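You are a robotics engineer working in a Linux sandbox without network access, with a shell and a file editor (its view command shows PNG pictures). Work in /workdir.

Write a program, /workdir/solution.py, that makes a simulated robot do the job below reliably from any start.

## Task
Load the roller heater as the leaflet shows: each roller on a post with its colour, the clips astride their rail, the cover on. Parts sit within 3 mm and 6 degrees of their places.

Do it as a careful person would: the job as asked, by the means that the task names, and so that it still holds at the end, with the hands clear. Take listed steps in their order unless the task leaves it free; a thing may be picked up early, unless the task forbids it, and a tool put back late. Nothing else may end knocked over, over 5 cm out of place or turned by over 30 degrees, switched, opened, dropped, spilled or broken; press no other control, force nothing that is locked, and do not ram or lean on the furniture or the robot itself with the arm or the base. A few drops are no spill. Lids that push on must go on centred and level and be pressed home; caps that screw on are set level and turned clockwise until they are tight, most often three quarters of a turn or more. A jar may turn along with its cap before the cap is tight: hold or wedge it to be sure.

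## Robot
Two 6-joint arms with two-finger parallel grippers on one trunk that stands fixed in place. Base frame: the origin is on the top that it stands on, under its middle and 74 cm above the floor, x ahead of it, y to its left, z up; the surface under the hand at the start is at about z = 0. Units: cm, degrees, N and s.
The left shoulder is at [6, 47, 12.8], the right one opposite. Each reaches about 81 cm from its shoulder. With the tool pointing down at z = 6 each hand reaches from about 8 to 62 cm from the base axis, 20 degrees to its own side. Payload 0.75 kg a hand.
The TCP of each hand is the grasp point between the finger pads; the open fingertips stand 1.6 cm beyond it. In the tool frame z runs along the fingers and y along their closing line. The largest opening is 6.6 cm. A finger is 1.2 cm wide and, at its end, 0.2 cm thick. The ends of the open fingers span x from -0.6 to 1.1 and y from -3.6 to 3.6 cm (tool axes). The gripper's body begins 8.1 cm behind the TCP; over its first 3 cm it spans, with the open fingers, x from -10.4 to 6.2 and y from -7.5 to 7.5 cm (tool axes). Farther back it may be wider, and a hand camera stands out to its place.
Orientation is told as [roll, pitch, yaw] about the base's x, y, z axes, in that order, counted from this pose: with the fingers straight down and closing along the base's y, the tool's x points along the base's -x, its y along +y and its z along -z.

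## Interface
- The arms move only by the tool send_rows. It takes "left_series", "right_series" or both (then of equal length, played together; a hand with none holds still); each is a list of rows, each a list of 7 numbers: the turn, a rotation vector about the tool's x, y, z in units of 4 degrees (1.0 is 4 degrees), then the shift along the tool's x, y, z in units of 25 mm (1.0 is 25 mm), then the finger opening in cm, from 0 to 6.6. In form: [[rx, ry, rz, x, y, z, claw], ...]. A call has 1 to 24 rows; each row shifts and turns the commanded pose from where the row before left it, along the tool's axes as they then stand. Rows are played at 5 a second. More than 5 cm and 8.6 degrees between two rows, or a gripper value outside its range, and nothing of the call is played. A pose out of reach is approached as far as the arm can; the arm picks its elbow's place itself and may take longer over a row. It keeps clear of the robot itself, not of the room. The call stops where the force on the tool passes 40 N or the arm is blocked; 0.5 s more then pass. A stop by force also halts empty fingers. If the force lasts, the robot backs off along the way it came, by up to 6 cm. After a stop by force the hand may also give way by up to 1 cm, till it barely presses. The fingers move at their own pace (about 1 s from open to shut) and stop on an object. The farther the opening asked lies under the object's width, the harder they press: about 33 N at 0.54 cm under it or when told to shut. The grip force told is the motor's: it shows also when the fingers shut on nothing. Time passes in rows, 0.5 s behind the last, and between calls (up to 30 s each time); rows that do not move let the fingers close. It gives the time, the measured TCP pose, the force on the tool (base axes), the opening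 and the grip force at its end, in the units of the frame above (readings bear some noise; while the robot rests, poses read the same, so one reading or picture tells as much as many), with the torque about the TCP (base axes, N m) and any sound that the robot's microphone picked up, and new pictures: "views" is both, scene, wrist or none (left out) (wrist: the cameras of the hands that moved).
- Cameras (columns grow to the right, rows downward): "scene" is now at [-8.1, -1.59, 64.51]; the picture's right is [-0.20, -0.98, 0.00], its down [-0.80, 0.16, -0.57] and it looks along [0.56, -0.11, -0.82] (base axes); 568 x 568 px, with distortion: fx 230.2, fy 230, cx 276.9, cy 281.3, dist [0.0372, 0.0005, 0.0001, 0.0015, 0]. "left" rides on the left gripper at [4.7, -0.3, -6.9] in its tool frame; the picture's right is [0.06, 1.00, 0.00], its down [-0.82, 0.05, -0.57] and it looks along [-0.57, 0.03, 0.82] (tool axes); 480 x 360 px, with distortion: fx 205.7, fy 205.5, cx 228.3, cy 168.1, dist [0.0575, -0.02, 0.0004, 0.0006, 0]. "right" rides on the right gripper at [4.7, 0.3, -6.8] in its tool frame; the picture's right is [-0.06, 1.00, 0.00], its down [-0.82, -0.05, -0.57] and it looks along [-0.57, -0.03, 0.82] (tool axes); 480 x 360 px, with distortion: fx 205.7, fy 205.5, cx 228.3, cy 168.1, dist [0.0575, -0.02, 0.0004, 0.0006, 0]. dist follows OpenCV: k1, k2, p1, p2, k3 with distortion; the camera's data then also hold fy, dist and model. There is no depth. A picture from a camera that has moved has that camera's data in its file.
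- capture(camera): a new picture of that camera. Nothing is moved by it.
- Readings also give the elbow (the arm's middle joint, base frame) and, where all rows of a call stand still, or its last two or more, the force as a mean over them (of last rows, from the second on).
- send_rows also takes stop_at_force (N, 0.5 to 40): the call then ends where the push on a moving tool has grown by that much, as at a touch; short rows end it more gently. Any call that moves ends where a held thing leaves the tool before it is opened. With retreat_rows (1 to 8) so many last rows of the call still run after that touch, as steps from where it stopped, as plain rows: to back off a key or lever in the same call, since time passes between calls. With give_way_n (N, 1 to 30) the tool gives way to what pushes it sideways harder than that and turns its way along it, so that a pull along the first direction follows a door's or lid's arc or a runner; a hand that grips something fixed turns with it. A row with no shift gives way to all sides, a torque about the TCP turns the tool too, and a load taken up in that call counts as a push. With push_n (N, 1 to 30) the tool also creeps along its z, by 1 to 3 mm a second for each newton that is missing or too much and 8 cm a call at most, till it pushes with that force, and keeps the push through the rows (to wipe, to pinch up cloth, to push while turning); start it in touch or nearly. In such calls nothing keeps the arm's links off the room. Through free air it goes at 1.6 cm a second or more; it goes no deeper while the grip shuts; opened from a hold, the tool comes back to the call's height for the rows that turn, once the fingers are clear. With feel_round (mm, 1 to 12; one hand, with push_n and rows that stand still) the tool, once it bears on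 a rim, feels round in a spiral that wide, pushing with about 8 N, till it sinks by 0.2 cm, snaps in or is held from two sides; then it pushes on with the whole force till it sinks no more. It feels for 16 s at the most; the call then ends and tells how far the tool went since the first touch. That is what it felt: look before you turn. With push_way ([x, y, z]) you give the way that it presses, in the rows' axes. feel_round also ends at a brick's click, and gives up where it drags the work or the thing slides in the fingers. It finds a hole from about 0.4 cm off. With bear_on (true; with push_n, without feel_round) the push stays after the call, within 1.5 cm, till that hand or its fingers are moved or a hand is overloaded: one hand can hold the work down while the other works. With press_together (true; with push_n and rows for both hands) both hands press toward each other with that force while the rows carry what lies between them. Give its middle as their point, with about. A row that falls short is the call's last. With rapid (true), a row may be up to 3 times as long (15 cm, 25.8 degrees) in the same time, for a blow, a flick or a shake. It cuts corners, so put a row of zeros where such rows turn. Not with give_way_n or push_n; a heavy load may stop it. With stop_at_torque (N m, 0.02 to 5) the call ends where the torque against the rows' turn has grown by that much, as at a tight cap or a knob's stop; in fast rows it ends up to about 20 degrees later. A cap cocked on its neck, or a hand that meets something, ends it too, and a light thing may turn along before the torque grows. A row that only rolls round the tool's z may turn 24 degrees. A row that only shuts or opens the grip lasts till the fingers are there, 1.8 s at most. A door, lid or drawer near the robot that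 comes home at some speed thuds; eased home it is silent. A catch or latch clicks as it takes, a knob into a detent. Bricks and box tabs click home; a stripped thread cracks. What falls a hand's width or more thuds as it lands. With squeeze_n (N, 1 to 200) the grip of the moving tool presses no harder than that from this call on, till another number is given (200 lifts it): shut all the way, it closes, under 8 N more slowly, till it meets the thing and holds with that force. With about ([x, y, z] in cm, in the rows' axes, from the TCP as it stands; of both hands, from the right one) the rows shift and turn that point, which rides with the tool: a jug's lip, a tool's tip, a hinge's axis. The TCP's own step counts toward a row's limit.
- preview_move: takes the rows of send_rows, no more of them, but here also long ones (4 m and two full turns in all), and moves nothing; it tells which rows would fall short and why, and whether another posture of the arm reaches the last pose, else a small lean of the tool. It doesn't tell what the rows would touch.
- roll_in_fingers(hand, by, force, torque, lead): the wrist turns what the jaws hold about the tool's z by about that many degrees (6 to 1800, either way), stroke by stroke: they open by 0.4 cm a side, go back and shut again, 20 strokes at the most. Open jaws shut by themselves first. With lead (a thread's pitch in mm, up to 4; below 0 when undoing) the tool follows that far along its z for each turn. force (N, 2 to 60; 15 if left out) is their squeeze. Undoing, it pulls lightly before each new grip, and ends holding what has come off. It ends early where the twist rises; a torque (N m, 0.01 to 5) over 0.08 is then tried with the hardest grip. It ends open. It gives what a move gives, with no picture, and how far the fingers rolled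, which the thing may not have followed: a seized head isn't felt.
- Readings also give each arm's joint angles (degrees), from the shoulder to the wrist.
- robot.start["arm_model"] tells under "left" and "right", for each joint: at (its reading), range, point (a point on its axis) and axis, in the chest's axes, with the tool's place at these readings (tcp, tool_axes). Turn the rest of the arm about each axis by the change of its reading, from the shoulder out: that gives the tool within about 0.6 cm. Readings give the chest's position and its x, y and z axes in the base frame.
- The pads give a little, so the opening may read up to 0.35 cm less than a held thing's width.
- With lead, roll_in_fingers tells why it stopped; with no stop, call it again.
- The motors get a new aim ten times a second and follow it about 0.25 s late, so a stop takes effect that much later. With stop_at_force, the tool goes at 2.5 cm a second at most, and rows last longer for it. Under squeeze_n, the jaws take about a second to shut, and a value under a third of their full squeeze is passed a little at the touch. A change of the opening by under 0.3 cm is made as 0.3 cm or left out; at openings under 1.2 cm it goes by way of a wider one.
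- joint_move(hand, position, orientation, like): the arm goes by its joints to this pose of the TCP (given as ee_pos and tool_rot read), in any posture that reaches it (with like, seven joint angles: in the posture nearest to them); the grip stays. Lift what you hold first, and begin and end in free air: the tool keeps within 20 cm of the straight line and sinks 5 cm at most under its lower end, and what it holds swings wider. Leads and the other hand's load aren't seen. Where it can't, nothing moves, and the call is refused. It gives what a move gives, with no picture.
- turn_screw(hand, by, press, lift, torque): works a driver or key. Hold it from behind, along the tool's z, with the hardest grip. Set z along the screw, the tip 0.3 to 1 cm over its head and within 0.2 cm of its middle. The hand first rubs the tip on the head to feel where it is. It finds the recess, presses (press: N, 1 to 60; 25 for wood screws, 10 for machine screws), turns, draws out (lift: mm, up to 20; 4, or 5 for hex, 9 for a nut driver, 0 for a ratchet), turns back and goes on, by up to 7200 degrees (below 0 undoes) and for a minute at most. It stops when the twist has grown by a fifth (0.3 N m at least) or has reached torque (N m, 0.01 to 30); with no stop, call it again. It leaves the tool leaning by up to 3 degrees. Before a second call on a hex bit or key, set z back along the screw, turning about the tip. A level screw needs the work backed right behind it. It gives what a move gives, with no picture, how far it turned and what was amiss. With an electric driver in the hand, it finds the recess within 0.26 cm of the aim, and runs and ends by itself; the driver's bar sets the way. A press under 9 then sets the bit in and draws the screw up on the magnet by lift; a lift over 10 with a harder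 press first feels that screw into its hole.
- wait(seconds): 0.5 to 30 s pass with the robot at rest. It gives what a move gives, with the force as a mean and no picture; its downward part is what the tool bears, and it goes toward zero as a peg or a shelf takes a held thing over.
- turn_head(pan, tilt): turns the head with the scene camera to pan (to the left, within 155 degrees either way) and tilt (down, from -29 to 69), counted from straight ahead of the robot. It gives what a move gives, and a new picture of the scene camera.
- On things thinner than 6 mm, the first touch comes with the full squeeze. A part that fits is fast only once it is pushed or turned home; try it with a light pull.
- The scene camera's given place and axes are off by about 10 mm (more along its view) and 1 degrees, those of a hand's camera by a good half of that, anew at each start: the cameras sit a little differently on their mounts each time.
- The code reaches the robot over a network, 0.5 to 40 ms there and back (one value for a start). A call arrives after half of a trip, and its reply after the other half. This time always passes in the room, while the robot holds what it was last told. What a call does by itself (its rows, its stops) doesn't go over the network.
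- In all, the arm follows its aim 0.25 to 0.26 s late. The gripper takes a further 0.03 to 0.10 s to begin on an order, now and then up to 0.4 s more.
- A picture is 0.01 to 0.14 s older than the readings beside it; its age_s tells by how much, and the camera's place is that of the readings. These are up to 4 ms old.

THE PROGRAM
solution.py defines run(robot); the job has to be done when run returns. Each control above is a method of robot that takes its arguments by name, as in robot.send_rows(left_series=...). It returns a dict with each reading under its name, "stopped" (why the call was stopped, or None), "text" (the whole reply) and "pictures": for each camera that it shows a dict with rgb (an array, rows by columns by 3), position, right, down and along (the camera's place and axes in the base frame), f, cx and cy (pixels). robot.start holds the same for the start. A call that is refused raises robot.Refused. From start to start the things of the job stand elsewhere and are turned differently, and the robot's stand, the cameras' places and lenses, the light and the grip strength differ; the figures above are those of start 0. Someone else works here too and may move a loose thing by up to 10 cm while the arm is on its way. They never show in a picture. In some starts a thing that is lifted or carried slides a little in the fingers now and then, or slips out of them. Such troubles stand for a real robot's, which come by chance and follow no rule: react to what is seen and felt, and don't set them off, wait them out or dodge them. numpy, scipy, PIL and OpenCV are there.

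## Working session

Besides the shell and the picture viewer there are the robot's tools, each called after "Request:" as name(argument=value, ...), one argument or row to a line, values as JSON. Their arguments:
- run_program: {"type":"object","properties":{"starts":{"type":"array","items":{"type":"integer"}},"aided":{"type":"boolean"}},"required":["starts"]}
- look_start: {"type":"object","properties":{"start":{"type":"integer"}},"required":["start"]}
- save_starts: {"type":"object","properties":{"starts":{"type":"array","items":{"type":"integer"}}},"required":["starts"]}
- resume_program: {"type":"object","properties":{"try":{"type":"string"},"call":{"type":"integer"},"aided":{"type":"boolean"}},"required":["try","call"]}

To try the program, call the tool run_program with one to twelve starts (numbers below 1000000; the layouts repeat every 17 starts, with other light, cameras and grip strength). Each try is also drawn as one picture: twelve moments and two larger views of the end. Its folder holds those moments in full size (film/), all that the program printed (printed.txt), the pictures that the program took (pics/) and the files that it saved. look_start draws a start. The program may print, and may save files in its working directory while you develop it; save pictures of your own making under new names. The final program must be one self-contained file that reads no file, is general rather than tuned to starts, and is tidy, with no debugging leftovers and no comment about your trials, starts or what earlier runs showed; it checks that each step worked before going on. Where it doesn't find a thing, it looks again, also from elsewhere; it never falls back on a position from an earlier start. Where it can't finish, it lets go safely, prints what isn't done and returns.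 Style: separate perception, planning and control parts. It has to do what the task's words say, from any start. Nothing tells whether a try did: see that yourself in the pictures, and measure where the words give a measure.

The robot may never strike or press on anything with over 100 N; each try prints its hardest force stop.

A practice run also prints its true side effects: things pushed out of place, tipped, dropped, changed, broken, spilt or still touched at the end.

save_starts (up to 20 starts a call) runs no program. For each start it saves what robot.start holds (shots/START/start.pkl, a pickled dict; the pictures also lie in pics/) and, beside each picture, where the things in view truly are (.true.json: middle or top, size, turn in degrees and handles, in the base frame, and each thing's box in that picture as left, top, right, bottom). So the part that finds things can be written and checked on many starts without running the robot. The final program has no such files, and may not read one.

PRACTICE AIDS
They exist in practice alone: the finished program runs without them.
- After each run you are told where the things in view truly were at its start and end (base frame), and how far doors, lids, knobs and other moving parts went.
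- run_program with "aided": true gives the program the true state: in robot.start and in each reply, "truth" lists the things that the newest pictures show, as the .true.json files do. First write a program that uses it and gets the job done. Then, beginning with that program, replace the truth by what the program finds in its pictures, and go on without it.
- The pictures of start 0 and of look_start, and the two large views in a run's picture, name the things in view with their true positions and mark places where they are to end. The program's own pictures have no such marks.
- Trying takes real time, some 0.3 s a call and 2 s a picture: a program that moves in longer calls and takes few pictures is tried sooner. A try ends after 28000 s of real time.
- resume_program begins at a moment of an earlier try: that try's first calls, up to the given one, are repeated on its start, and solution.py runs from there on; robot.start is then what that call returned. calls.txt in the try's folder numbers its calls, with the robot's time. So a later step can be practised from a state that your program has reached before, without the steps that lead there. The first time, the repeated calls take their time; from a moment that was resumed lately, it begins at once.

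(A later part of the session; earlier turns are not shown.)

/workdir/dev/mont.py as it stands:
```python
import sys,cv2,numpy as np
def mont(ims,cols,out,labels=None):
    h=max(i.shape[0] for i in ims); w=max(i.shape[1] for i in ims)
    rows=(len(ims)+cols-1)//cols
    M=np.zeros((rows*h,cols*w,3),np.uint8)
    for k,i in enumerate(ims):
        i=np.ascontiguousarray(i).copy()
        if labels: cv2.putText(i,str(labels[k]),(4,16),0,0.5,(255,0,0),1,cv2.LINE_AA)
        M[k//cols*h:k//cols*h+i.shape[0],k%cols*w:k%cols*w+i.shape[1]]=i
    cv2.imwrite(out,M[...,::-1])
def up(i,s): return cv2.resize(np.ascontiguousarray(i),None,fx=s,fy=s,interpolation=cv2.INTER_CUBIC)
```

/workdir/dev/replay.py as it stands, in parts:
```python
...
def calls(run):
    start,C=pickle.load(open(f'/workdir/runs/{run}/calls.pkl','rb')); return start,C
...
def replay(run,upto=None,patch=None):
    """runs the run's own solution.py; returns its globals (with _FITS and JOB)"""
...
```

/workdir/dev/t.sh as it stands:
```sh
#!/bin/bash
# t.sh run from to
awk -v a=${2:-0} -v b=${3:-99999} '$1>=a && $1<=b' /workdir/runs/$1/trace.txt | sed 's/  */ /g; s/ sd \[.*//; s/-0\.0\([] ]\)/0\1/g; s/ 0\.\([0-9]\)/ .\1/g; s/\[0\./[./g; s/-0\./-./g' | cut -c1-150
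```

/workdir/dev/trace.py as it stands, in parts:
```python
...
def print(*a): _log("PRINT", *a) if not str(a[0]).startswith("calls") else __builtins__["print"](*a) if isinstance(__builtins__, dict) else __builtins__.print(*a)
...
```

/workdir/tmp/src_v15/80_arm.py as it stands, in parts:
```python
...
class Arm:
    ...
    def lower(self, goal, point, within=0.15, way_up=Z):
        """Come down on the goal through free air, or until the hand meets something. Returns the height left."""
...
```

```bash
cd /workdir && cat dev/tx.sh; dev/t.sh 052_start168 38 100; cat runs/052_start168/printed.txt | cut -c1-300
```

```text
#!/bin/bash
# tx.sh run [grep -E pattern]: compact experiment trace
sed 's/  */ /g; s/ sd \[.*//; s/-0\.0\([] ]\)/0\1/g; s/ 0\.\([0-9]\)/ .\1/g; s/\[0\./[./g; s/-0\./-./g' /workdir/runs/$1/trace.txt | grep -E "${2:-.}" | cut -c1-200
 38 go l [24.13 44.85 26.08] miss [.0 .6 .2] [-.13 .15 -.08] b0.0 F [7 -1 6] w 6.6
 39 go r [26.56 -23.50 26.20] miss [-.4 .3 .4] [-.28 -.05 -.20] b0.0 F [-7 -8 -8] w 6.6
 40 standing clip [23.2 -20.7]0.04 [30.8 -24.0]0.05
 40 standing cover [43.3 -32.6]0.01
 41 go r [25.18 -42.92 26.11] miss [.1 .4 -.3] [-.17 -.31 -.11] b0.0 F [9 3 6] w 6.6
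 42 standing clip [23.2 -20.5]0.05 [23.2 -20.5]0.05 [26.8 -35.4]0.05 [26.8 -41.5]0.05
 42 PLAN ('left', 'large purple roller', '[25.9 36.3 3.9]', 'grasp', 0, 'pitch 0', 'slot', 0, '[-10.2 3.5 5.0]', 'tilt 0', 'cost .6')
 42 PARK
 43 go r [24.15 -44.87 26.14] miss [-.1 .6 0] [-.15 -.13 -.14] b0.0 F [8 2 5] w 6.6
 43 PICK
 44 go l [25.96 36.31 14.71] miss [.1 .1 -.2] [-.03 .04 -.16] b0.0 F [2 -1 6] w 5.3
 45 find large purple roller 61/77 s0.75 at [26.10 36.42 .53] yaw 0 tilt .2 d [0 -.2 0][.17 .07 .03]
 46 go l [26.07 36.28 14.55] miss [-.1 .1 .1] [.02 .14 .03] b0.0 F [-3 1 2] w 5.3
 47 go l [26.22 36.36 11.32] miss [.3 .2 -.1] [-.13 .05 -.21] b0 F [0 -2 6] w 5.3
 48 go l [26.13 36.44 9.64] miss [.2 .3 -.1] [-.04 -.02 .00] b0.1 F [1 1 6] w 5.3
 49 go l [26.10 36.37 8.82] miss [-.3 -.2 .3] [-.01 .04 .08] b0.3 F [2 0 6] w 5.3
 50 go l [26.15 36.45 8.07] miss [.0 .2 .1] [-.06 -.04 .05] b0 F [2 -2 5] w 5.3
 51 find large purple roller 62/86 s0.81 at [26.16 36.38 .64] yaw 0 tilt .3 d [0 -.3 0][.07 -.03 .11]
 52 go l [26.16 36.44 6.59] miss [-.1 0 -.3] [-.01 -.06 -.09] b-.1 F [2 0 6] w 5.3
 53 go l [26.11 36.36 5.82] miss [0 -.1 0] [.04 .03 .03] b0.0 F [2 0 6] w 5.3
 54 go l [26.16 36.36 5.12] miss [-.1 0 .0] [-.01 .03 .00] b0 F [2 -1 6] w 5.3
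 55 go l [26.15 36.34 4.71] miss [.2 .0 .1] [-.01 .05 .04] b-.1 F [2 -2 6] w 5.3
 56 fingers .0 -> 3.52
 57 STOPPED stopped in row 12 (left hand): the held thing left the tool; the commanded pose is now the measured one
 57 SETBACK the left arm stopped short: stopped in row 12 (left hand): the held thing left the tool; the commanded pose is now the measured one
 57 PRINT the left arm stopped short: stopped in row 12 (left hand): the held thing left the tool; the commanded pose is now the measured one
 57 RECOVER
 58 fingers .0 -> .0
 59 fingers .7 -> .6
 60 go l [26.36 36.33 20.72] miss [.6 1.1 .1] [-.12 .05 -.41] b0.0 F [-1 -1 -7] w .6
 61 SURVEY
 61 EXAMINE
 62 go l [23.47 40.37 17.24] miss [.0 .5 .1] [-.16 .04 -.24] b0.0 F [7 -3 5] w 6.6
 64 go l [23.25 32.36 17.04] miss [.4 .3 .1] [-.13 .10 -.04] b0.0 F [-5 7 -6] w 6.6
 67 go l [28.14 36.71 17.12] miss [.3 .3 -.1] [-.26 .17 -.12] b0.0 F [1 -2 5] w 6.6
 69 go l [27.26 45.42 17.11] miss [-.3 .5 .3] [-.23 -.01 -.11] b0.0 F [10 1 2] w 6.6
 70 fallen large purple roller 4 near [26.3 36.4 1.8] None
 70 standing large purple roller [41.2 14.0]0.09
 70 standing medium pink roller [35.8 36.8]0.03 [27.5 28.1]0.04 [48.2 31.2]0.08
 70 standing small green roller [41.3 34.1]0.08
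 70 standing large purple roller [32.8 28.9]0.02
 70 standing large purple roller [47.2 38.3]0.02
 71 go l [27.34 23.87 25.87] miss [.2 .1 .2] [-.14 .03 .13] b0.0 F [-7 9 -8] w 6.6
 72 standing large purple roller [47.1 38.9]0.05 [32.6 29.0]0.04 [41.4 13.6]0.06
 73 go l [25.71 43.91 26.13] miss [-.2 .7 .2] [-.09 .06 -.13] b0.0 F [9 -2 6] w 6.6
 74 standing large purple roller [47.1 38.5]0.07
 75 go l [41.36 29.06 26.07] miss [.3 .1 -.2] [-.07 -.02 -.07] b0.0 F [-11 8 -9] w 6.6
 76 standing large purple roller [46.8 38.8]0.04 [41.5 13.6]0.06
 76 PARK
 77 go l [24.18 44.94 26.14] miss [-.1 .3 .4] [-.18 .06 -.14] b0.0 F [7 -1 6] w 6.6
 78 go r [26.66 -23.44 26.02] miss [-.3 .1 .2] [-.38 -.11 -.02] b0.0 F [-7 -10 -9] w 6.6
 79 standing large purple roller [41.5 13.0]0.08
 80 go r [25.43 -42.99 25.93] miss [.1 0 -.3] [-.42 -.23 .07] b0.0 F [9 3 6] w 6.6
 82 go r [40.78 -28.47 25.97] miss [-.1 .2 .3] [-.28 -.01 .03] b0.0 F [-12 -8 -9] w 6.6
 83 PARK
 84 go r [24.50 -44.75 25.99] miss [.0 .0 -.2] [-.50 -.25 .01] b0.0 F [9 3 5] w 6.6
 85 go l [15.58 12.62 26.04] miss [.3 -.1 -.2] [-.05 .15 -.04] b0.0 F [-3 12 -10] w 6.6
 86 standing large purple roller [41.3 13.6]0.07
 87 go l [37.97 11.00 26.19] miss [.5 .4 .2] [.01 .11 -.19] b0.0 F [-12 13 -10] w 6.6
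 88 standing large purple roller [41.5 13.6]0.03
 89 go l [41.33 46.58 26.24] miss [.1 .6 .2] [-.06 .19 -.24] b0.0 F [12 -0 5] w 6.6
 90 standing large purple roller [46.8 38.5]0.05
 91 go l [18.89 39.25 26.20] miss [.1 .6 -.1] [-.11 .04 -.20] b0.0 F [6 -2 6] w 6.6
 92 standing large purple roller [47.1 38.5]0.07
 93 go l [21.56 52.00 26.15] miss [.0 .7 .2] [.01 .03 -.15] b0.0 F [5 0 6] w 6.6
 94 standing large purple roller [47.1 38.4]0.05
 95 go l [46.42 19.38 26.13] miss [.2 .1 .0] [-.07 -.07 -.13] b0.0 F [-15 11 -10] w 6.6
 96 standing large purple roller [41.5 13.7]0.03
 96 PARK
 97 go l [24.25 44.90 26.18] miss [.2 .6 .1] [-.25 .10 -.18] b0.0 F [7 -2 7] w 6.6
 98 go r [14.90 -12.95 26.00] miss [-.2 -.4 .2] [-.34 .02 .00] b0.0 F [-2 -11 -7] w 6.6
 99 standing large purple roller [41.3 12.6]0.10 [32.7 28.9]0.09
 100 go r [37.23 -10.64 26.11] miss [-.5 .1 -.1] [-.18 -.16 -.11] b0.0 F [-12 -13 -9] w 6.6
calls 671 | 57 SETBACK the left arm stopped short: stopped in row 12 (left hand): the held thing left  | 345 SETBACK not found: large purple roller | 426 SETBACK not found: large purple roller | 507 SETBACK not found: large purple roller | 588 SETBACK not found: large purple roller | 669 SETBACK not
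```

View /workdir/runs/052_start168/film.png

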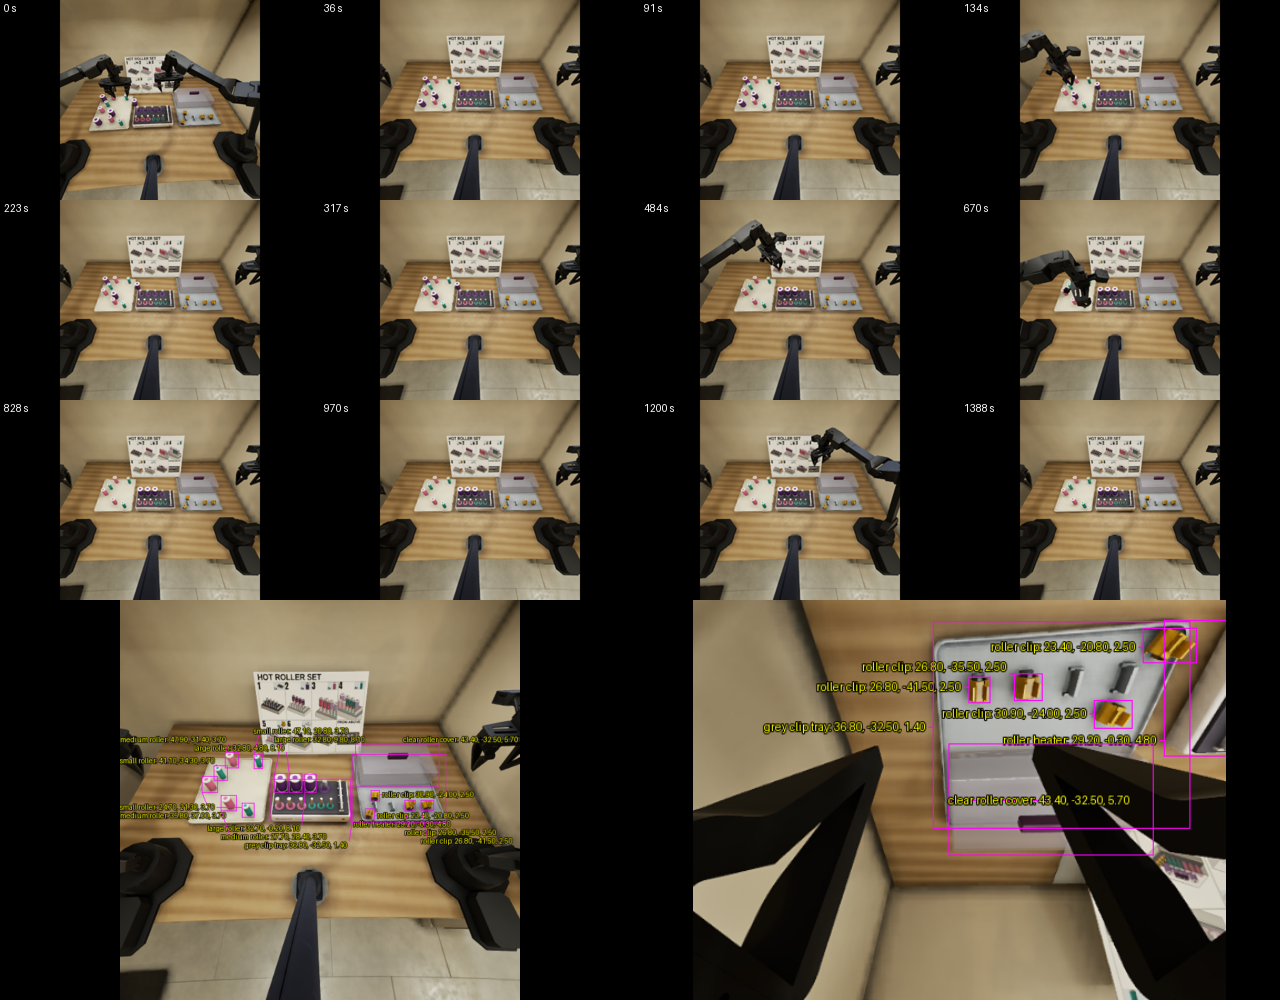

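```bash
cd /workdir && cat dev/raw.py; ls runs/052_start168/pics | sed -n 1,400p | grep png | tr '\n' ' ' | cut -c1-1500; sed -n 55,66p runs/052_start168/calls.txt | cut -c1-200; ls runs/052_start168 runs/052_start168/film
```

```text
"""raw.py run scale call...: the raw pictures of these calls, turned upright; optional crop via env CROP=x0,y0,x1,y1"""
import sys,os; sys.path.insert(0,'/workdir/dev')
import replay, numpy as np, cv2
from mont import mont
run=sys.argv[1]; s=float(sys.argv[2]); ks=list(map(int,sys.argv[3:])); st,C=replay.calls(run); ims=[]
for k in ks:
    for c,p in replay.withpics(run,k,C[k-1][2])['pictures'].items():
        im=p['rgb'] if c=='scene' else p['rgb'][::-1,::-1]
        if os.environ.get('CROP'): a=list(map(int,os.environ['CROP'].split(','))); im=im[a[1]:a[3],a[0]:a[2]]
        ims.append(cv2.resize((255*(im/255)**.8).astype(np.uint8),None,fx=s,fy=s,interpolation=cv2.INTER_CUBIC))
mont(ims,max(1,min(len(ims),1950//ims[0].shape[1])),'/workdir/tmp/a.png',ks)
000_left.png 000_right.png 000_scene.png 004_scene.png 009_left.png 011_left.png 014_left.png 016_left.png 019_left.png 021_left.png 025_right.png 028_right.png 030_right.png 033_right.png 035_right.png 038_right.png 042_left.png 045_left.png 047_left.png 052_right.png 054_right.png 058_left.png 065_left.png 079_left.png 082_left.png 086_left.png 088_left.png 091_left.png 093_left.png 095_left.png 099_right.png 101_right.png 104_right.png 108_left.png 110_left.png 113_left.png 115_left.png 118_left.png 120_left.png 124_right.png 126_right.png 128_right.png 131_right.png 133_right.png 135_right.png 139_left.png 141_left.png 143_left.png 147_right.png 149_right.png 151_right.png 155_left.png 157_left.png 159_left.png 162_left.png 164_left.png 166_left.png 170_right.png 172_right.png 174_right.png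 177_right.png 179_right.png 181_right.png 185_left.png 187_left.png 189_left.png 192_left.png 194_left.png 201_left.png 210_left.png 214_left.png 230_left.png 232_left.png 239_left.png 247_left.png 252_left.png 268_left.png 271_left.png 277_left.png 285_left.png 291_left.png 305_left.png 307_left.png 309_left.png 312_left.png 315_right.png 317_right.png 319_right.png 322_left.png 325_left.png 327_left.png 329_left.png 331_left.png 333_left.png 337_right.png 339_right.png 341_right.png 343_right.png 345_right.png 347_right.png 351_left.png 353_left.png 355_left.png 358_right.png 360_right.png 362_right.png 366_left.png 368_left.png 370_left.png 372_left.png 374_left.png 376_left.png 380
55 100.7 s send_rows
56 102.0 s send_rows
57 105.3 s send_rows
58 106.2 s send_rows
59 107.3 s send_rows
60 109.0 s send_rows
61 109.8 s joint_move
62 110.9 s send_rows
63 111.6 s send_rows
64 115.5 s send_rows
65 116.2 s send_rows
66 121.8 s send_rows
runs/052_start168:
calls.pkl
calls.txt
film
film.png
pics
printed.txt
solution.py
trace.txt

runs/052_start168/film:
00_0s.png
01_36s.png
02_91s.png
03_134s.png
04_223s.png
05_317s.png
06_484s.png
07_670s.png
08_828s.png
09_970s.png
10_1200s.png
11_1388s.png
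```

```bash
cd /workdir && python3 dev/raw.py 052_start168 1.0 51 63 65 66 68 70 72 74 2>&1 | tail -3; python3 - <<'E'
import sys; sys.path.insert(0,'/workdir/dev')
import replay
st,C=replay.calls('052_start168')
for k in range(56,62):
    c=C[k-1]; print(k,c[0],{a:(len(b) if hasattr(b,'__len__') and not isinstance(b,str) else b) for a,b in c[1].items()}); print('   ',c[2].get('text','')[:700].replace('\n',' | '))
E
```

```text
56 send_rows {'left_series': 2, 'squeeze_n': 28.0}
    time_s: 102.0 | left_ee_pos: [26.75, 36.18, 6.05] | left_tool_rot: [2.3, -0.5, -41.5] | left_wrist_force: [0.9, 0.4, 7.6] | left_mean force: [1.31, -0.07, 7.44] | left_ft_torque: [0.06, 0.33, 0.06] | left_gripper_width: 3.52 | left_grasp_force: 21.8 | left_joint angles: [29.3, -13.9, 0.0, 139.2, -2.6, 53.9, -10.7] | left_elbow: [4.79, 47.7, 43.41] | right_ee_pos: [24.26, -44.79, 25.79] | right_tool_rot: [0.3, -0.4, -0.9] | right_wrist_force: [4.4, 0.9, 1.6] | right_mean force: [4.21, 1.33, 1.75] | right_ft_torque: [0.04, -0.19, 0.01] | right_gripper_width: 6.6 | right_grasp_force: 0.1 | right_joint angles: [6.7, -33.1, 0.0, 114.3, 0.2, 98.4, 7.6] | right_elbow: [-5.3, -48.3, 41.19] | left joints allow a turn about the tool's z o
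57 send_rows {'left_series': 13}
    time_s: 105.3 | left_ee_pos: [27.01, 36.3, 17.24] | left_tool_rot: [2.7, -0.8, -40.6] | left_wrist_force: [-0.7, -0.4, 1.6] | left_ft_torque: [0.09, -0.01, 0.03] | left_gripper_width: 0.0 | left_grasp_force: 17.7 | left_joint angles: [29.1, -23.3, 0.0, 123.8, -2.5, 78.1, -11.0] | left_elbow: [0.41, 50.11, 42.7] | right_ee_pos: [24.24, -44.79, 25.78] | right_tool_rot: [0.3, -0.4, -0.9] | right_wrist_force: [1.3, 0.0, 0.4] | right_ft_torque: [0.03, 0.01, 0.03] | right_gripper_width: 6.6 | right_grasp_force: 0.1 | right_joint angles: [6.7, -33.1, 0.0, 114.4, 0.2, 98.4, 7.6] | right_elbow: [-5.3, -48.3, 41.19] | left joints allow a turn about the tool's z of: [160.0, -180.0] | chest position: [0.0, 0.01, 12.8] | chest axes: [[1.0, 0
58 send_rows {'left_series': 2, 'squeeze_n': 28.0}
    time_s: 106.2 | left_ee_pos: [27.01, 36.3, 17.24] | left_tool_rot: [2.7, -0.8, -40.6] | left_wrist_force: [-0.1, -0.5, 0.8] | left_mean force: [-0.24, -0.32, 0.64] | left_ft_torque: [0.09, 0.02, -0.03] | left_gripper_width: 0.0 | left_grasp_force: 16.8 | left_joint angles: [29.1, -23.3, 0.0, 123.8, -2.5, 78.1, -11.0] | left_elbow: [0.41, 50.11, 42.7] | right_ee_pos: [24.24, -44.79, 25.77] | right_tool_rot: [0.3, -0.4, -0.9] | right_wrist_force: [1.7, -0.2, 0.9] | right_mean force: [0.76, -0.34, 1.24] | right_ft_torque: [0.07, 0.01, 0.04] | right_gripper_width: 6.6 | right_grasp_force: 0.1 | right_joint angles: [6.7, -33.1, 0.0, 114.4, 0.2, 98.4, 7.6] | right_elbow: [-5.3, -48.3, 41.19] | left joints allow a turn about the tool's
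59 send_rows {'left_series': 2, 'squeeze_n': 28.0}
    time_s: 107.3 | left_ee_pos: [27.0, 36.29, 17.24] | left_tool_rot: [2.6, -0.8, -40.6] | left_wrist_force: [0.5, 0.3, 0.6] | left_mean force: [-0.27, -0.19, 0.17] | left_ft_torque: [0.12, 0.0, 0.01] | left_gripper_width: 0.6 | left_grasp_force: 0.0 | left_joint angles: [29.1, -23.3, 0.0, 123.8, -2.5, 78.1, -11.0] | left_elbow: [0.41, 50.11, 42.7] | right_ee_pos: [24.24, -44.79, 25.77] | right_tool_rot: [0.3, -0.4, -0.9] | right_wrist_force: [0.8, -0.3, 0.3] | right_mean force: [0.96, -0.45, 0.9] | right_ft_torque: [0.04, 0.04, 0.06] | right_gripper_width: 6.6 | right_grasp_force: 0.0 | right_joint angles: [6.7, -33.1, 0.0, 114.4, 0.2, 98.4, 7.6] | right_elbow: [-5.3, -48.3, 41.19] | left joints allow a turn about the tool's z of:
60 send_rows {'left_series': 6}
    time_s: 109.0 | left_ee_pos: [27.13, 36.27, 22.17] | left_tool_rot: [3.0, -2.0, -40.3] | left_wrist_force: [-1.0, -0.9, -6.8] | left_ft_torque: [-0.08, -0.31, -0.03] | left_gripper_width: 0.6 | left_grasp_force: 0.1 | left_joint angles: [29.1, -24.8, 0.0, 115.6, -2.5, 86.7, -11.1] | left_elbow: [-0.31, 50.49, 42.5] | right_ee_pos: [24.23, -44.79, 25.76] | right_tool_rot: [0.2, -0.4, -0.9] | right_wrist_force: [0.9, -0.6, 1.5] | right_ft_torque: [0.02, 0.05, 0.03] | right_gripper_width: 6.6 | right_grasp_force: 0.0 | right_joint angles: [6.7, -33.1, 0.0, 114.4, 0.2, 98.4, 7.6] | right_elbow: [-5.3, -48.3, 41.19] | left joints allow a turn about the tool's z of: [160.0, -180.0] | chest position: [0.0, 0.01, 12.8] | chest axes: [[1
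61 joint_move {'hand': 'left', 'position': 3, 'orientation': 3, 'like': 7}
    time_s: 109.8 | left_ee_pos: [27.13, 36.27, 22.25] | left_tool_rot: [2.9, -2.1, -40.2] | left_wrist_force: [0.4, 0.4, 5.7] | left_ft_torque: [0.05, 0.19, -0.02] | left_gripper_width: 0.6 | left_grasp_force: 0.0 | left_joint angles: [29.0, -24.8, 0.0, 115.5, -2.5, 86.8, -11.1] | left_elbow: [-0.31, 50.49, 42.5] | right_ee_pos: [24.23, -44.79, 25.76] | right_tool_rot: [0.2, -0.4, -0.9] | right_wrist_force: [0.6, -0.4, 0.7] | right_ft_torque: [0.03, 0.01, 0.02] | right_gripper_width: 6.6 | right_grasp_force: 0.2 | right_joint angles: [6.7, -33.1, 0.0, 114.4, 0.2, 98.4, 7.6] | right_elbow: [-5.3, -48.3, 41.19] | chest position: [0.0, 0.01, 12.8] | chest axes: [[1.0, 0.0, 0.0], [0.0, 1.0, 0.0], [0.0, 0.0, 1.0]] | head pan, tilt: [-0.
```

View /workdir/tmp/a.png

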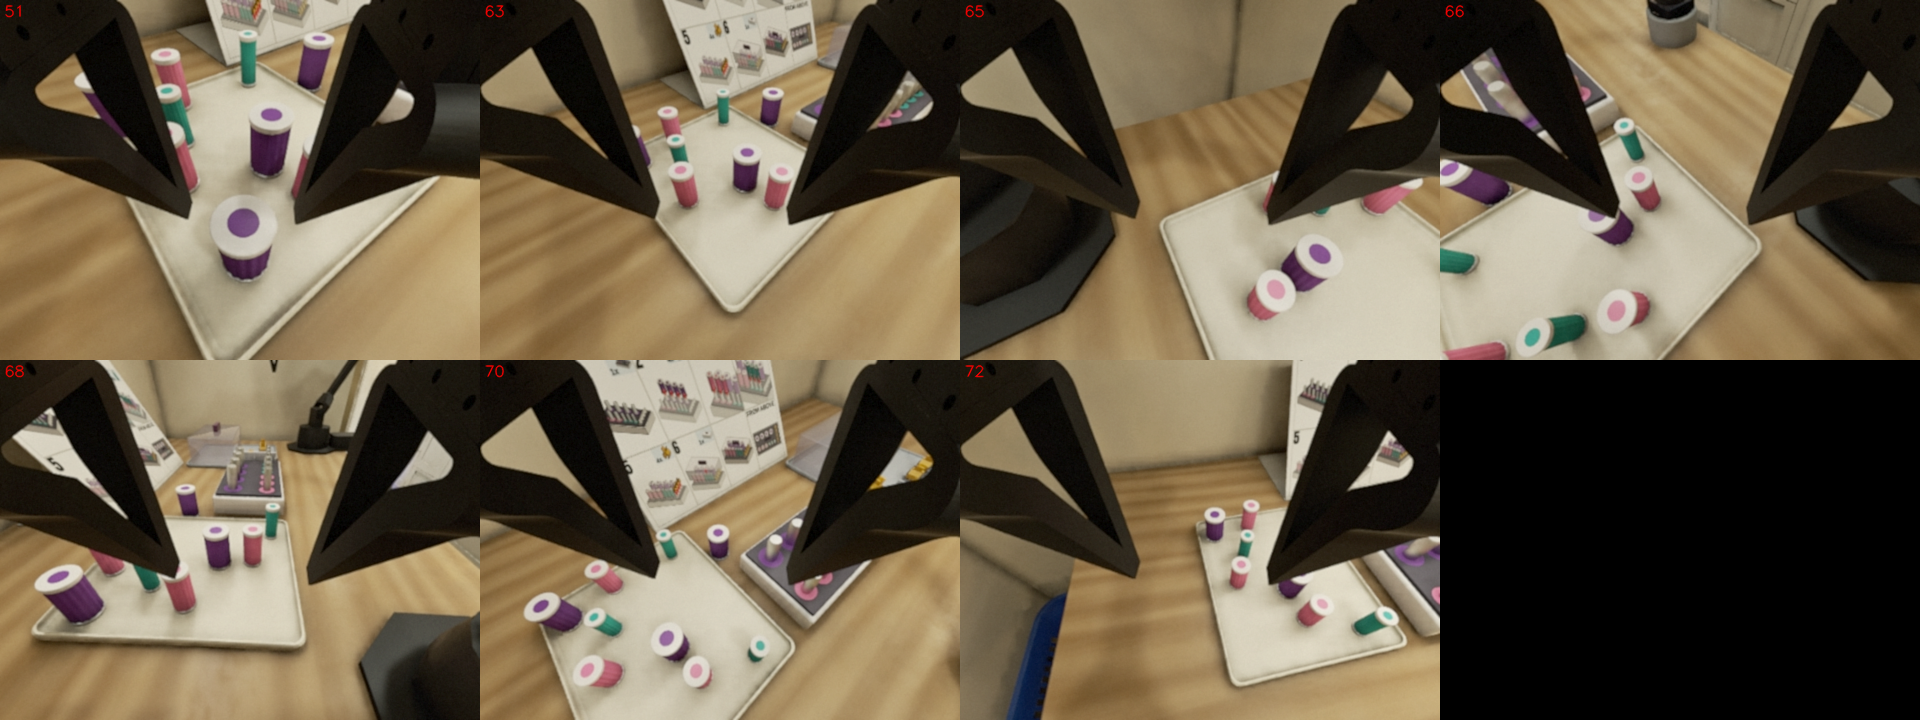

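```bash
cd /workdir && python3 - <<'E'
import sys; sys.path.insert(0,'/workdir/dev')
import replay
st,C=replay.calls('052_start168')
for k in range(56,66):
    t=C[k-1][2].get('text','')
    print(k,[l for l in t.split('\n') if 'sound' in l.lower() or 'thud' in l.lower() or 'heard' in l.lower()], [a for a in C[k-1][2].keys() if 'sound' in a])
print(C[56][2]['text'][-600:])
E
```

```text
56 [] []
57 [] []
58 [] []
59 [] []
60 ['heard: thud, thud'] []
61 [] []
62 [] []
63 [] []
64 [] []
65 [] []
 [0.41, 50.11, 42.7]
right_ee_pos: [24.24, -44.79, 25.78]
right_tool_rot: [0.3, -0.4, -0.9]
right_wrist_force: [1.3, 0.0, 0.4]
right_ft_torque: [0.03, 0.01, 0.03]
right_gripper_width: 6.6
right_grasp_force: 0.1
right_joint angles: [6.7, -33.1, 0.0, 114.4, 0.2, 98.4, 7.6]
right_elbow: [-5.3, -48.3, 41.19]
left joints allow a turn about the tool's z of: [160.0, -180.0]
chest position: [0.0, 0.01, 12.8]
chest axes: [[1.0, 0.0, 0.0], [0.0, 1.0, 0.0], [0.0, 0.0, 1.0]]
head pan, tilt: [-0.1, 58.0]
stopped in row 12 (left hand): the held thing left the tool; the commanded pose is now the measured one
```

```bash
cd /workdir && dev/t.sh 052_start166 735 895 | grep -v ' go ' | cut -c1-170; dev/t.sh 052_start166 760 778
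```

```text
 738 pressed to 26 N, left .01 miss [.05 -.01] push 11 max 11
 743 pressed to 20 N, left .93 miss [.04 .01] push 21 max 21
 745 fingers 2.3 -> 2.3
 746 CHECK_SEATED
 747 fit heater 121/123 s0.00 at [33.32 .59 .08] yaw 146.8 tilt .2 d [-.1 .1 -.1][-.06 -.00 .08]
 747 fit clip 85/91 s0.87 at [22.08 2.48 5.38] yaw -33.1 tilt 2.6 d [-2.7 -.4 .1][-.03 -.05 .33]
 747 SEEN 13 [-2.7 -.4 .1][-.03 -.05 .33] eye [0 -.3 1.0]
 749 fit heater 81/91 s0.00 at [33.44 .58 .18] yaw 146.9 tilt .3 d [-.2 .2 0][-.16 -.06 .18]
 749 fit clip 85/95 s0.86 at [21.99 2.68 5.41] yaw -32.9 tilt 1.9 d [-1.7 -1.0 .2][-.31 .02 .29]
 749 SEEN 13 [-1.7 -1.0 .2][-.31 .02 .29] eye [-.7 -.2 .7]
 749 SITS 13 [-2.0 -.7 .0][-.01 .08 .01] n 2 felt .12
 749 PLAN ('right', 'cover', '[43.5 -33.8 9.6]', 'grasp', 2, 'pitch 16', 'slot', 14, '[.0 .0 4.3]', 'tilt 0', 'cost 4.7')
 749 PICK
 751 find cover 164/240 s0.67 at [43.03 -33.01 .49] yaw 89.3 tilt .6 d [.1 .5 -1.4][.82 .48 -.01]
 751 SETBACK a cover has moved
 751 PRINT a cover has moved
 751 RECOVER
 752 SURVEY
 752 EXAMINE
 760 fallen cover 4 near [43.0 -32.9 9.6] ('[43.07 -33.01 9.52]', 'z', '[-.00 .01 1.00]', 'x', '[-.01 -1.00 .01]')
 760 PLAN ('right', 'cover', '[43.1 -33.0 9.5]', 'grasp', 2, 'pitch 16', 'slot', 14, '[.0 .0 4.3]', 'tilt 0', 'cost 5.0')
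 760 PICK
 762 find cover 177/261 s0.91 at [42.87 -33.07 .57] yaw -90.7 tilt .3 d [-.3 -.2 .1][.06 -.20 .15]
 767 find cover 154/224 s0.91 at [42.91 -33.05 .52] yaw -90.6 tilt .3 d [-.2 -.2 .0][.01 -.01 -.05]
 772 fingers .0 -> 1.57
 773 PLAN ('right', 'cover', 'held', 'grasp', 0, 'pitch 16', 'slot', 14, '[.0 .0 4.3]', 'tilt 0', 'cost 4.2')
 773 SEAT
 775 STOPPED stopped in row 5 (right hand): the held thing left the tool; the commanded pose is now the measured one
 775 SETBACK the right arm stopped short: stopped in row 5 (right hand): the held thing left the tool; the commanded pose is now the measured one
 775 PRINT the right arm stopped short: stopped in row 5 (right hand): the held thing left the tool; the commanded pose is now the measured one
 775 RECOVER
 776 fingers .0 -> .0
 777 fingers .7 -> .6
 779 SURVEY
 779 EXAMINE
 787 fallen cover 4 near [37.5 -7.5 16.1] None
 787 EXAMINE
 795 fallen cover 4 near [31.0 -1.8 16.1] None
 795 EXAMINE
 803 fallen cover 4 near [42.8 -18.6 9.6] None
 803 EXAMINE
 803 PARK
 812 fallen cover 4 near [55.0 11.8 9.6] None
 812 standing cover [43.0 7.6]0.07
 812 PLAN ('left', 'cover', '[43.0 7.6 9.6]', 'grasp', 2, 'pitch 16', 'slot', 14, '[.0 .0 4.3]', 'tilt 0', 'cost 1.4')
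 812 PICK
 814 find cover NONE
 814 SETBACK a cover is not where it was
 814 PRINT a cover is not where it was
 814 RECOVER
 815 SURVEY
 815 EXAMINE
 823 fallen cover 4 near [43.0 7.6 9.6] None
 823 EXAMINE
 823 PARK
 832 fallen cover 4 near [51.6 -10.2 9.6] ('[50.86 -8.86 10.87]', 'z', '[-.87 .03 .49]', 'x', '[-.04 -1.00 .00]')
 832 PLAN None
 832 SURVEY_ANEW
 832 PARK
 839 PARK
 846 PARK
 859 PARK
 872 SURVEY
 872 PARK
 879 PARK
 886 EXAMINE
 894 fallen cover 4 near [52.0 -10.4 9.6] ('[50.86 -8.86 10.88]', 'z', '[-.87 .03 .49]', 'x', '[-.04 -1.00 .00]')
 894 SETBACK no hand can bring the next part to its place
 894 PRINT no hand can bring the next part to its place
 894 RECOVER
 895 PLAN None
 895 SURVEY_ANEW
 895 PARK
 760 fallen cover 4 near [43.0 -32.9 9.6] ('[43.07 -33.01 9.52]', 'z', '[-.00 .01 1.00]', 'x', '[-.01 -1.00 .01]')
 760 PLAN ('right', 'cover', '[43.1 -33.0 9.5]', 'grasp', 2, 'pitch 16', 'slot', 14, '[.0 .0 4.3]', 'tilt 0', 'cost 5.0')
 760 PICK
 761 go r [43.22 -31.30 15.40] miss [-.2 .3 -.3] [-.13 -.16 -.27] b0.0 F [-13 -8 -5] w 3.25
 762 find cover 177/261 s0.91 at [42.87 -33.07 .57] yaw -90.7 tilt .3 d [-.3 -.2 .1][.06 -.20 .15]
 763 go r [43.16 -32.84 15.26] miss [-.3 .3 .1] [-.25 -.20 .01] b0.0 F [14 8 3] w 3.25
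 764 go r [43.14 -33.11 14.33] miss [-.3 .6 0] [-.22 .07 -.37] b0 F [1 2 6] w 3.25
 765 go r [43.10 -33.18 13.32] miss [.2 -.2 .1] [-.18 .14 .22] b0.2 F [3 0 5] w 3.25
 766 go r [42.91 -33.05 12.45] miss [.0 0 .3] [.01 .01 .17] b-.2 F [5 4 5] w 3.25
 767 find cover 154/224 s0.91 at [42.91 -33.05 .52] yaw -90.6 tilt .3 d [-.2 -.2 .0][.01 -.01 -.05]
 768 go r [42.87 -32.97 11.46] miss [0 .1 .0] [.08 -.06 -.20] b-.3 F [2 0 5] w 3.25
 769 go r [42.95 -32.92 10.78] miss [0 0 -.2] [.00 -.10 -.02] b-.1 F [2 1 5] w 3.25
 770 go r [42.88 -33.02 10.08] miss [-.1 -.1 -.3] [.07 -.01 -.01] b-.1 F [2 2 5] w 3.25
 771 go r [42.90 -33.05 9.83] miss [-.1 -.1 -.3] [.04 .03 -.01] b0.0 F [2 1 6] w 3.25
 772 fingers .0 -> 1.57
 773 go r [43.13 -32.85 13.08] miss [0 .1 -.1] [-.18 -.18 .45] b0.0 F [-8 -4 -10] w 1.57
 773 PLAN ('right', 'cover', 'held', 'grasp', 0, 'pitch 16', 'slot', 14, '[.0 .0 4.3]', 'tilt 0', 'cost 4.2')
 773 SEAT
 775 STOPPED stopped in row 5 (right hand): the held thing left the tool; the commanded pose is now the measured one
 775 SETBACK the right arm stopped short: stopped in row 5 (right hand): the held thing left the tool; the commanded pose is now the measured one
 775 PRINT the right arm stopped short: stopped in row 5 (right hand): the held thing left the tool; the commanded pose is now the measured one
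 775 RECOVER
 776 fingers .0 -> .0
 777 fingers .7 -> .6
 778 go r [36.99 -7.68 29.65] miss [-2.7 2.3 -.4] [.42 .27 -2.93] b0.0 F [-8 -10 -9] w .6
```

View /workdir/runs/052_start166/film.png

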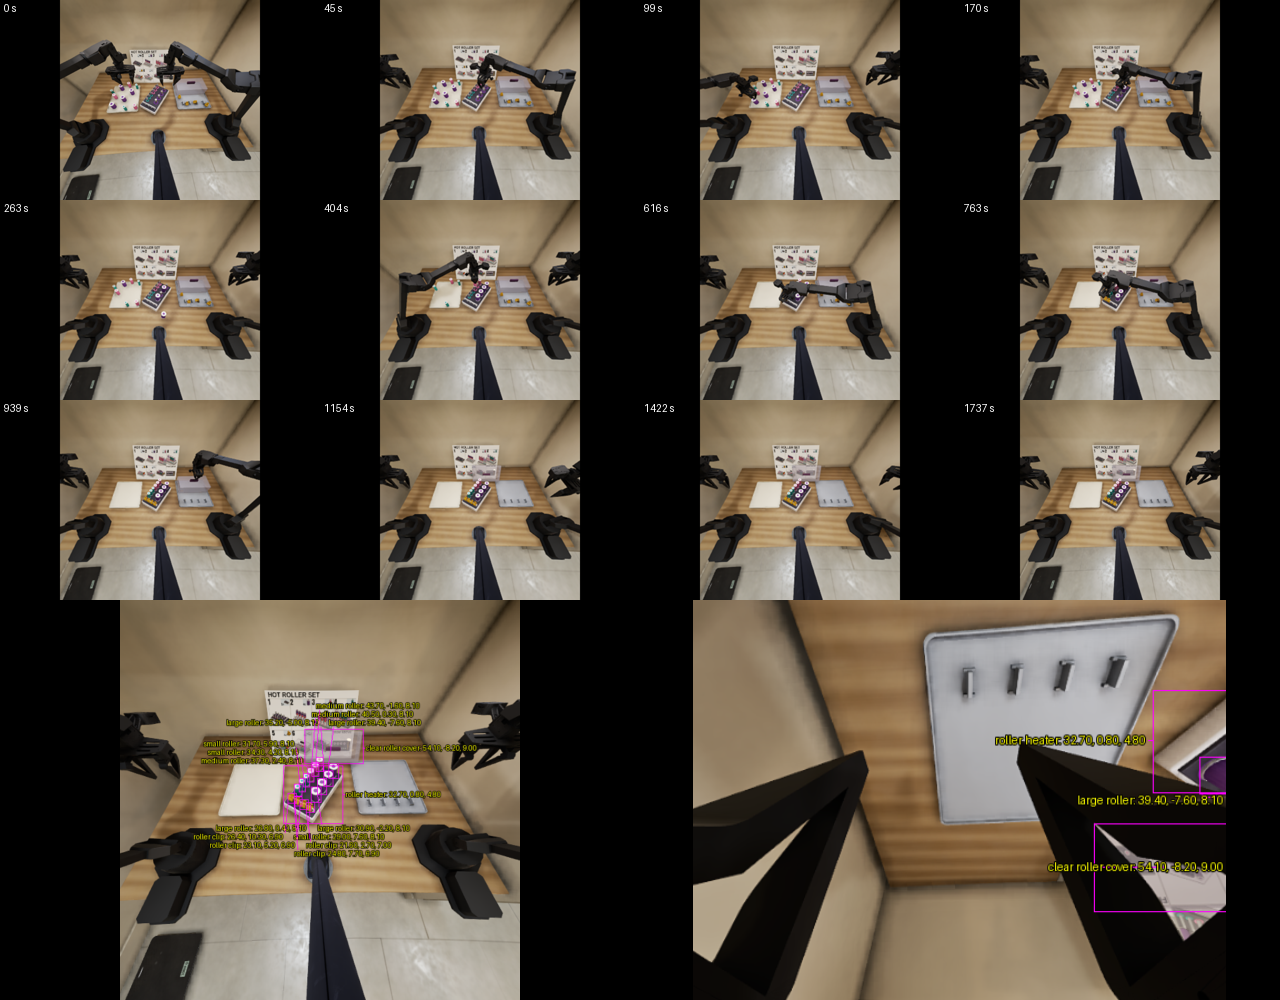

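```bash
cd /workdir && dev/t.sh 052_start149 560 1230 | grep -E 'PLAN|SETBACK|SITS|TAMP|REPAIR|DRAW|pressed' | cut -c1-150
```

```text
 588 pressed to 26 N, left .04 miss [.05 .06] push 13 max 13
 596 pressed to 26 N, left .41 miss [.01 -.04] push 21 max 21
 596 pressed to 26 N, left 1.33 miss [.01 -.04] push 21 max 21
 602 SITS 11 [-4.2 1.1 .2][-.02 -.09 .55] n 2 felt .52
 620 SETBACK the right arm stopped short: stopped in row 5 (right hand): the force on the tool passed its limit at 40 N (the readings are from after t
 630 SITS 11 [2.8 -.8 -1.3][.02 .10 .73] n 2 felt None
 649 SETBACK the right arm stopped short: stopped in row 21 (right hand): the force on the tool passed its limit at 40 N (the readings are from after 
 659 SITS 11 [4.2 -1.4 -2.2][.06 .51 1.19] n 2 felt None
 678 SETBACK the right arm stopped short: stopped in row 13 (right hand): the force on the tool passed its limit at 40 N (the readings are from after 
 685 SITS 11 [5.7 .6 -.3][.01 .52 1.22] n 2 felt None
 701 SETBACK the right arm stopped short: stopped in row 9 (right hand): the force on the tool passed its limit at 40 N (the readings are from after t
 708 SITS 11 [6.8 .6 .1][-.01 .58 .80] n 2 felt None
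 721 SETBACK the right arm stopped short: stopped in row 13 (right hand): the force on the tool passed its limit at 40 N (the readings are from after 
 728 SITS 11 [8.9 .6 -.3][-.02 .59 .54] n 2 felt None
 743 SETBACK the right arm stopped short: stopped in row 17 (right hand): the force on the tool passed its limit at 40 N (the readings are from after 
 750 SITS 11 [9.9 .4 .3][.02 .19 .70] n 2 felt None
 773 SETBACK the right arm stopped short: stopped in row 5 (right hand): the force on the tool passed its limit at 40 N (the readings are from after t
 780 SITS 11 [5.9 .8 -.8][-.02 .10 .72] n 2 felt None
 780 PLAN ('right', 'clip', '[26.5 -34.0 2.4]', 'grasp', 0, 'pitch 0', 'slot', 12, '[10.4 1.5 5.0]', 'tilt 0', 'cost 1.3')
 794 PLAN ('right', 'clip', 'held', 'grasp', 0, 'pitch 0', 'slot', 12, '[10.4 1.5 5.0]', 'tilt 0', 'cost 1.2')
 814 pressed to 26 N, left .11 miss [-.01 -.03] push 12 max 12
 819 pressed to 26 N, left .01 miss [.02 .03] push 12 max 14
 826 SETBACK the right arm stopped short: stopped (right hand): the force on the tool passed its limit at 40 N (the readings are from after the stop);
 833 SITS 12 [-.6 .4 .1][-.04 .01 -.02] n 2 felt None
 833 PLAN ('right', 'clip', '[33.4 -21.8 2.4]', 'grasp', 23, 'pitch 15', 'slot', None, '[16.0 -12.0 .0]', 'tilt 0', 'cost 9.0')
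 848 PLAN ('right', 'clip', 'held', 'grasp', 0, 'pitch 15', 'slot', None, '[16.0 -12.0 .0]', 'tilt 0', 'cost 7.4')
 858 pressed to 4 N, left .61 miss [-.01 -.25] push 11 max 11
 861 PLAN ('right', 'clip', '[16.0 -11.7 1.9]', 'grasp', 1, 'pitch 8', 'slot', 13, '[10.4 4.5 5.0]', 'tilt 0', 'cost 1.1')
 875 PLAN ('right', 'clip', 'held', 'grasp', 0, 'pitch 8', 'slot', 13, '[10.4 4.5 5.0]', 'tilt 0', 'cost .8')
 904 pressed to 26 N, left .10 miss [.07 .05] push 14 max 15
 910 pressed to 26 N, left -.02 miss [-.01 -.03] push 15 max 15
 915 pressed to 24 N, left .90 miss [-.01 -.01] push 25 max 25
 921 SITS 13 [-4.7 -.2 .7][-.01 -.04 .06] n 2 felt .09
 941 PLAN ('right', 'clip', 'held', 'grasp', 0, 'pitch 8', 'slot', None, '[16.0 -12.0 .0]', 'tilt 0', 'cost 7.0')
 950 pressed to 4 N, left .55 miss [.01 -.37] push 10 max 10
 953 PLAN ('right', 'clip', '[16.0 -11.6 1.9]', 'grasp', 1, 'pitch 8', 'slot', 13, '[10.4 4.5 5.0]', 'tilt 0', 'cost .9')
 967 PLAN ('right', 'clip', 'held', 'grasp', 0, 'pitch 8', 'slot', 13, '[10.4 4.5 5.0]', 'tilt 0', 'cost .8')
 997 pressed to 26 N, left -.02 miss [.01 .05] push 11 max 12
1005 pressed to 26 N, left .60 miss [.08 .06] push 26 max 26
1005 pressed to 26 N, left 1.52 miss [.08 .06] push 26 max 26
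1011 SITS 13 [-2.1 .7 .4][-.02 .15 .68] n 2 felt .7
1028 PLAN ('right', 'clip', 'held', 'grasp', 0, 'pitch 8', 'slot', None, '[16.0 -12.0 .0]', 'tilt 0', 'cost 7.0')
1038 pressed to 4 N, left .53 miss [-.14 -.25] push 8 max 8
1041 PLAN ('right', 'clip', '[16.1 -11.8 1.9]', 'grasp', 1, 'pitch 8', 'slot', 13, '[10.4 4.5 5.0]', 'tilt 0', 'cost .9')
1055 PLAN ('right', 'clip', 'held', 'grasp', 0, 'pitch 8', 'slot', 13, '[10.4 4.5 5.0]', 'tilt 0', 'cost .8')
1083 pressed to 26 N, left .09 miss [.01 .05] push 8 max 9
1087 pressed to 26 N, left .07 miss [-.02 .02] push 8 max 9
1093 pressed to 18 N, left .87 miss [-.00 -.01] push 20 max 20
1099 SITS 13 [-5.0 .2 .7][-.02 -.02 .07] n 2 felt .04
1121 PLAN ('right', 'clip', 'held', 'grasp', 0, 'pitch 8', 'slot', None, '[26.0 -16.0 .0]', 'tilt 0', 'cost 7.0')
1131 pressed to 4 N, left .51 miss [-.04 -.05] push 9 max 9
1134 PLAN ('right', 'clip', '[26.0 -16.0 1.8]', 'grasp', 1, 'pitch 8', 'slot', 13, '[10.4 4.5 5.0]', 'tilt 0', 'cost .9')
1148 PLAN ('right', 'clip', 'held', 'grasp', 0, 'pitch 8', 'slot', 13, '[10.4 4.5 5.0]', 'tilt 0', 'cost .8')
1179 pressed to 26 N, left -.14 miss [.07 .11] push 14 max 15
1184 pressed to 26 N, left .02 miss [.03 -.01] push 14 max 15
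1190 pressed to 24 N, left .81 miss [.10 -.02] push 25 max 25
1196 SITS 13 [-1.7 .5 .7][-.03 .02 -.01] n 2 felt -.0
1196 PLAN ('right', 'cover', '[43.3 -33.1 9.6]', 'grasp', 0, 'pitch 0', 'slot', 14, '[.0 .0 4.3]', 'tilt 0', 'cost 4.6')
1209 PLAN ('right', 'cover', 'held', 'grasp', 0, 'pitch 0', 'slot', 14, '[.0 .0 4.3]', 'tilt 0', 'cost 4.5')
1220 pressed to 7 N, left .05 miss [.09 -.01] push 1 max 1
1220 pressed to 26 N, left .03 miss [.09 -.01] push 1 max 1
1222 pressed to 7 N, left .68 miss [.04 -.15] push 8 max 8
1226 SITS 14 [0 0 -.3][.07 .03 -.12] n 1 felt -.12
```

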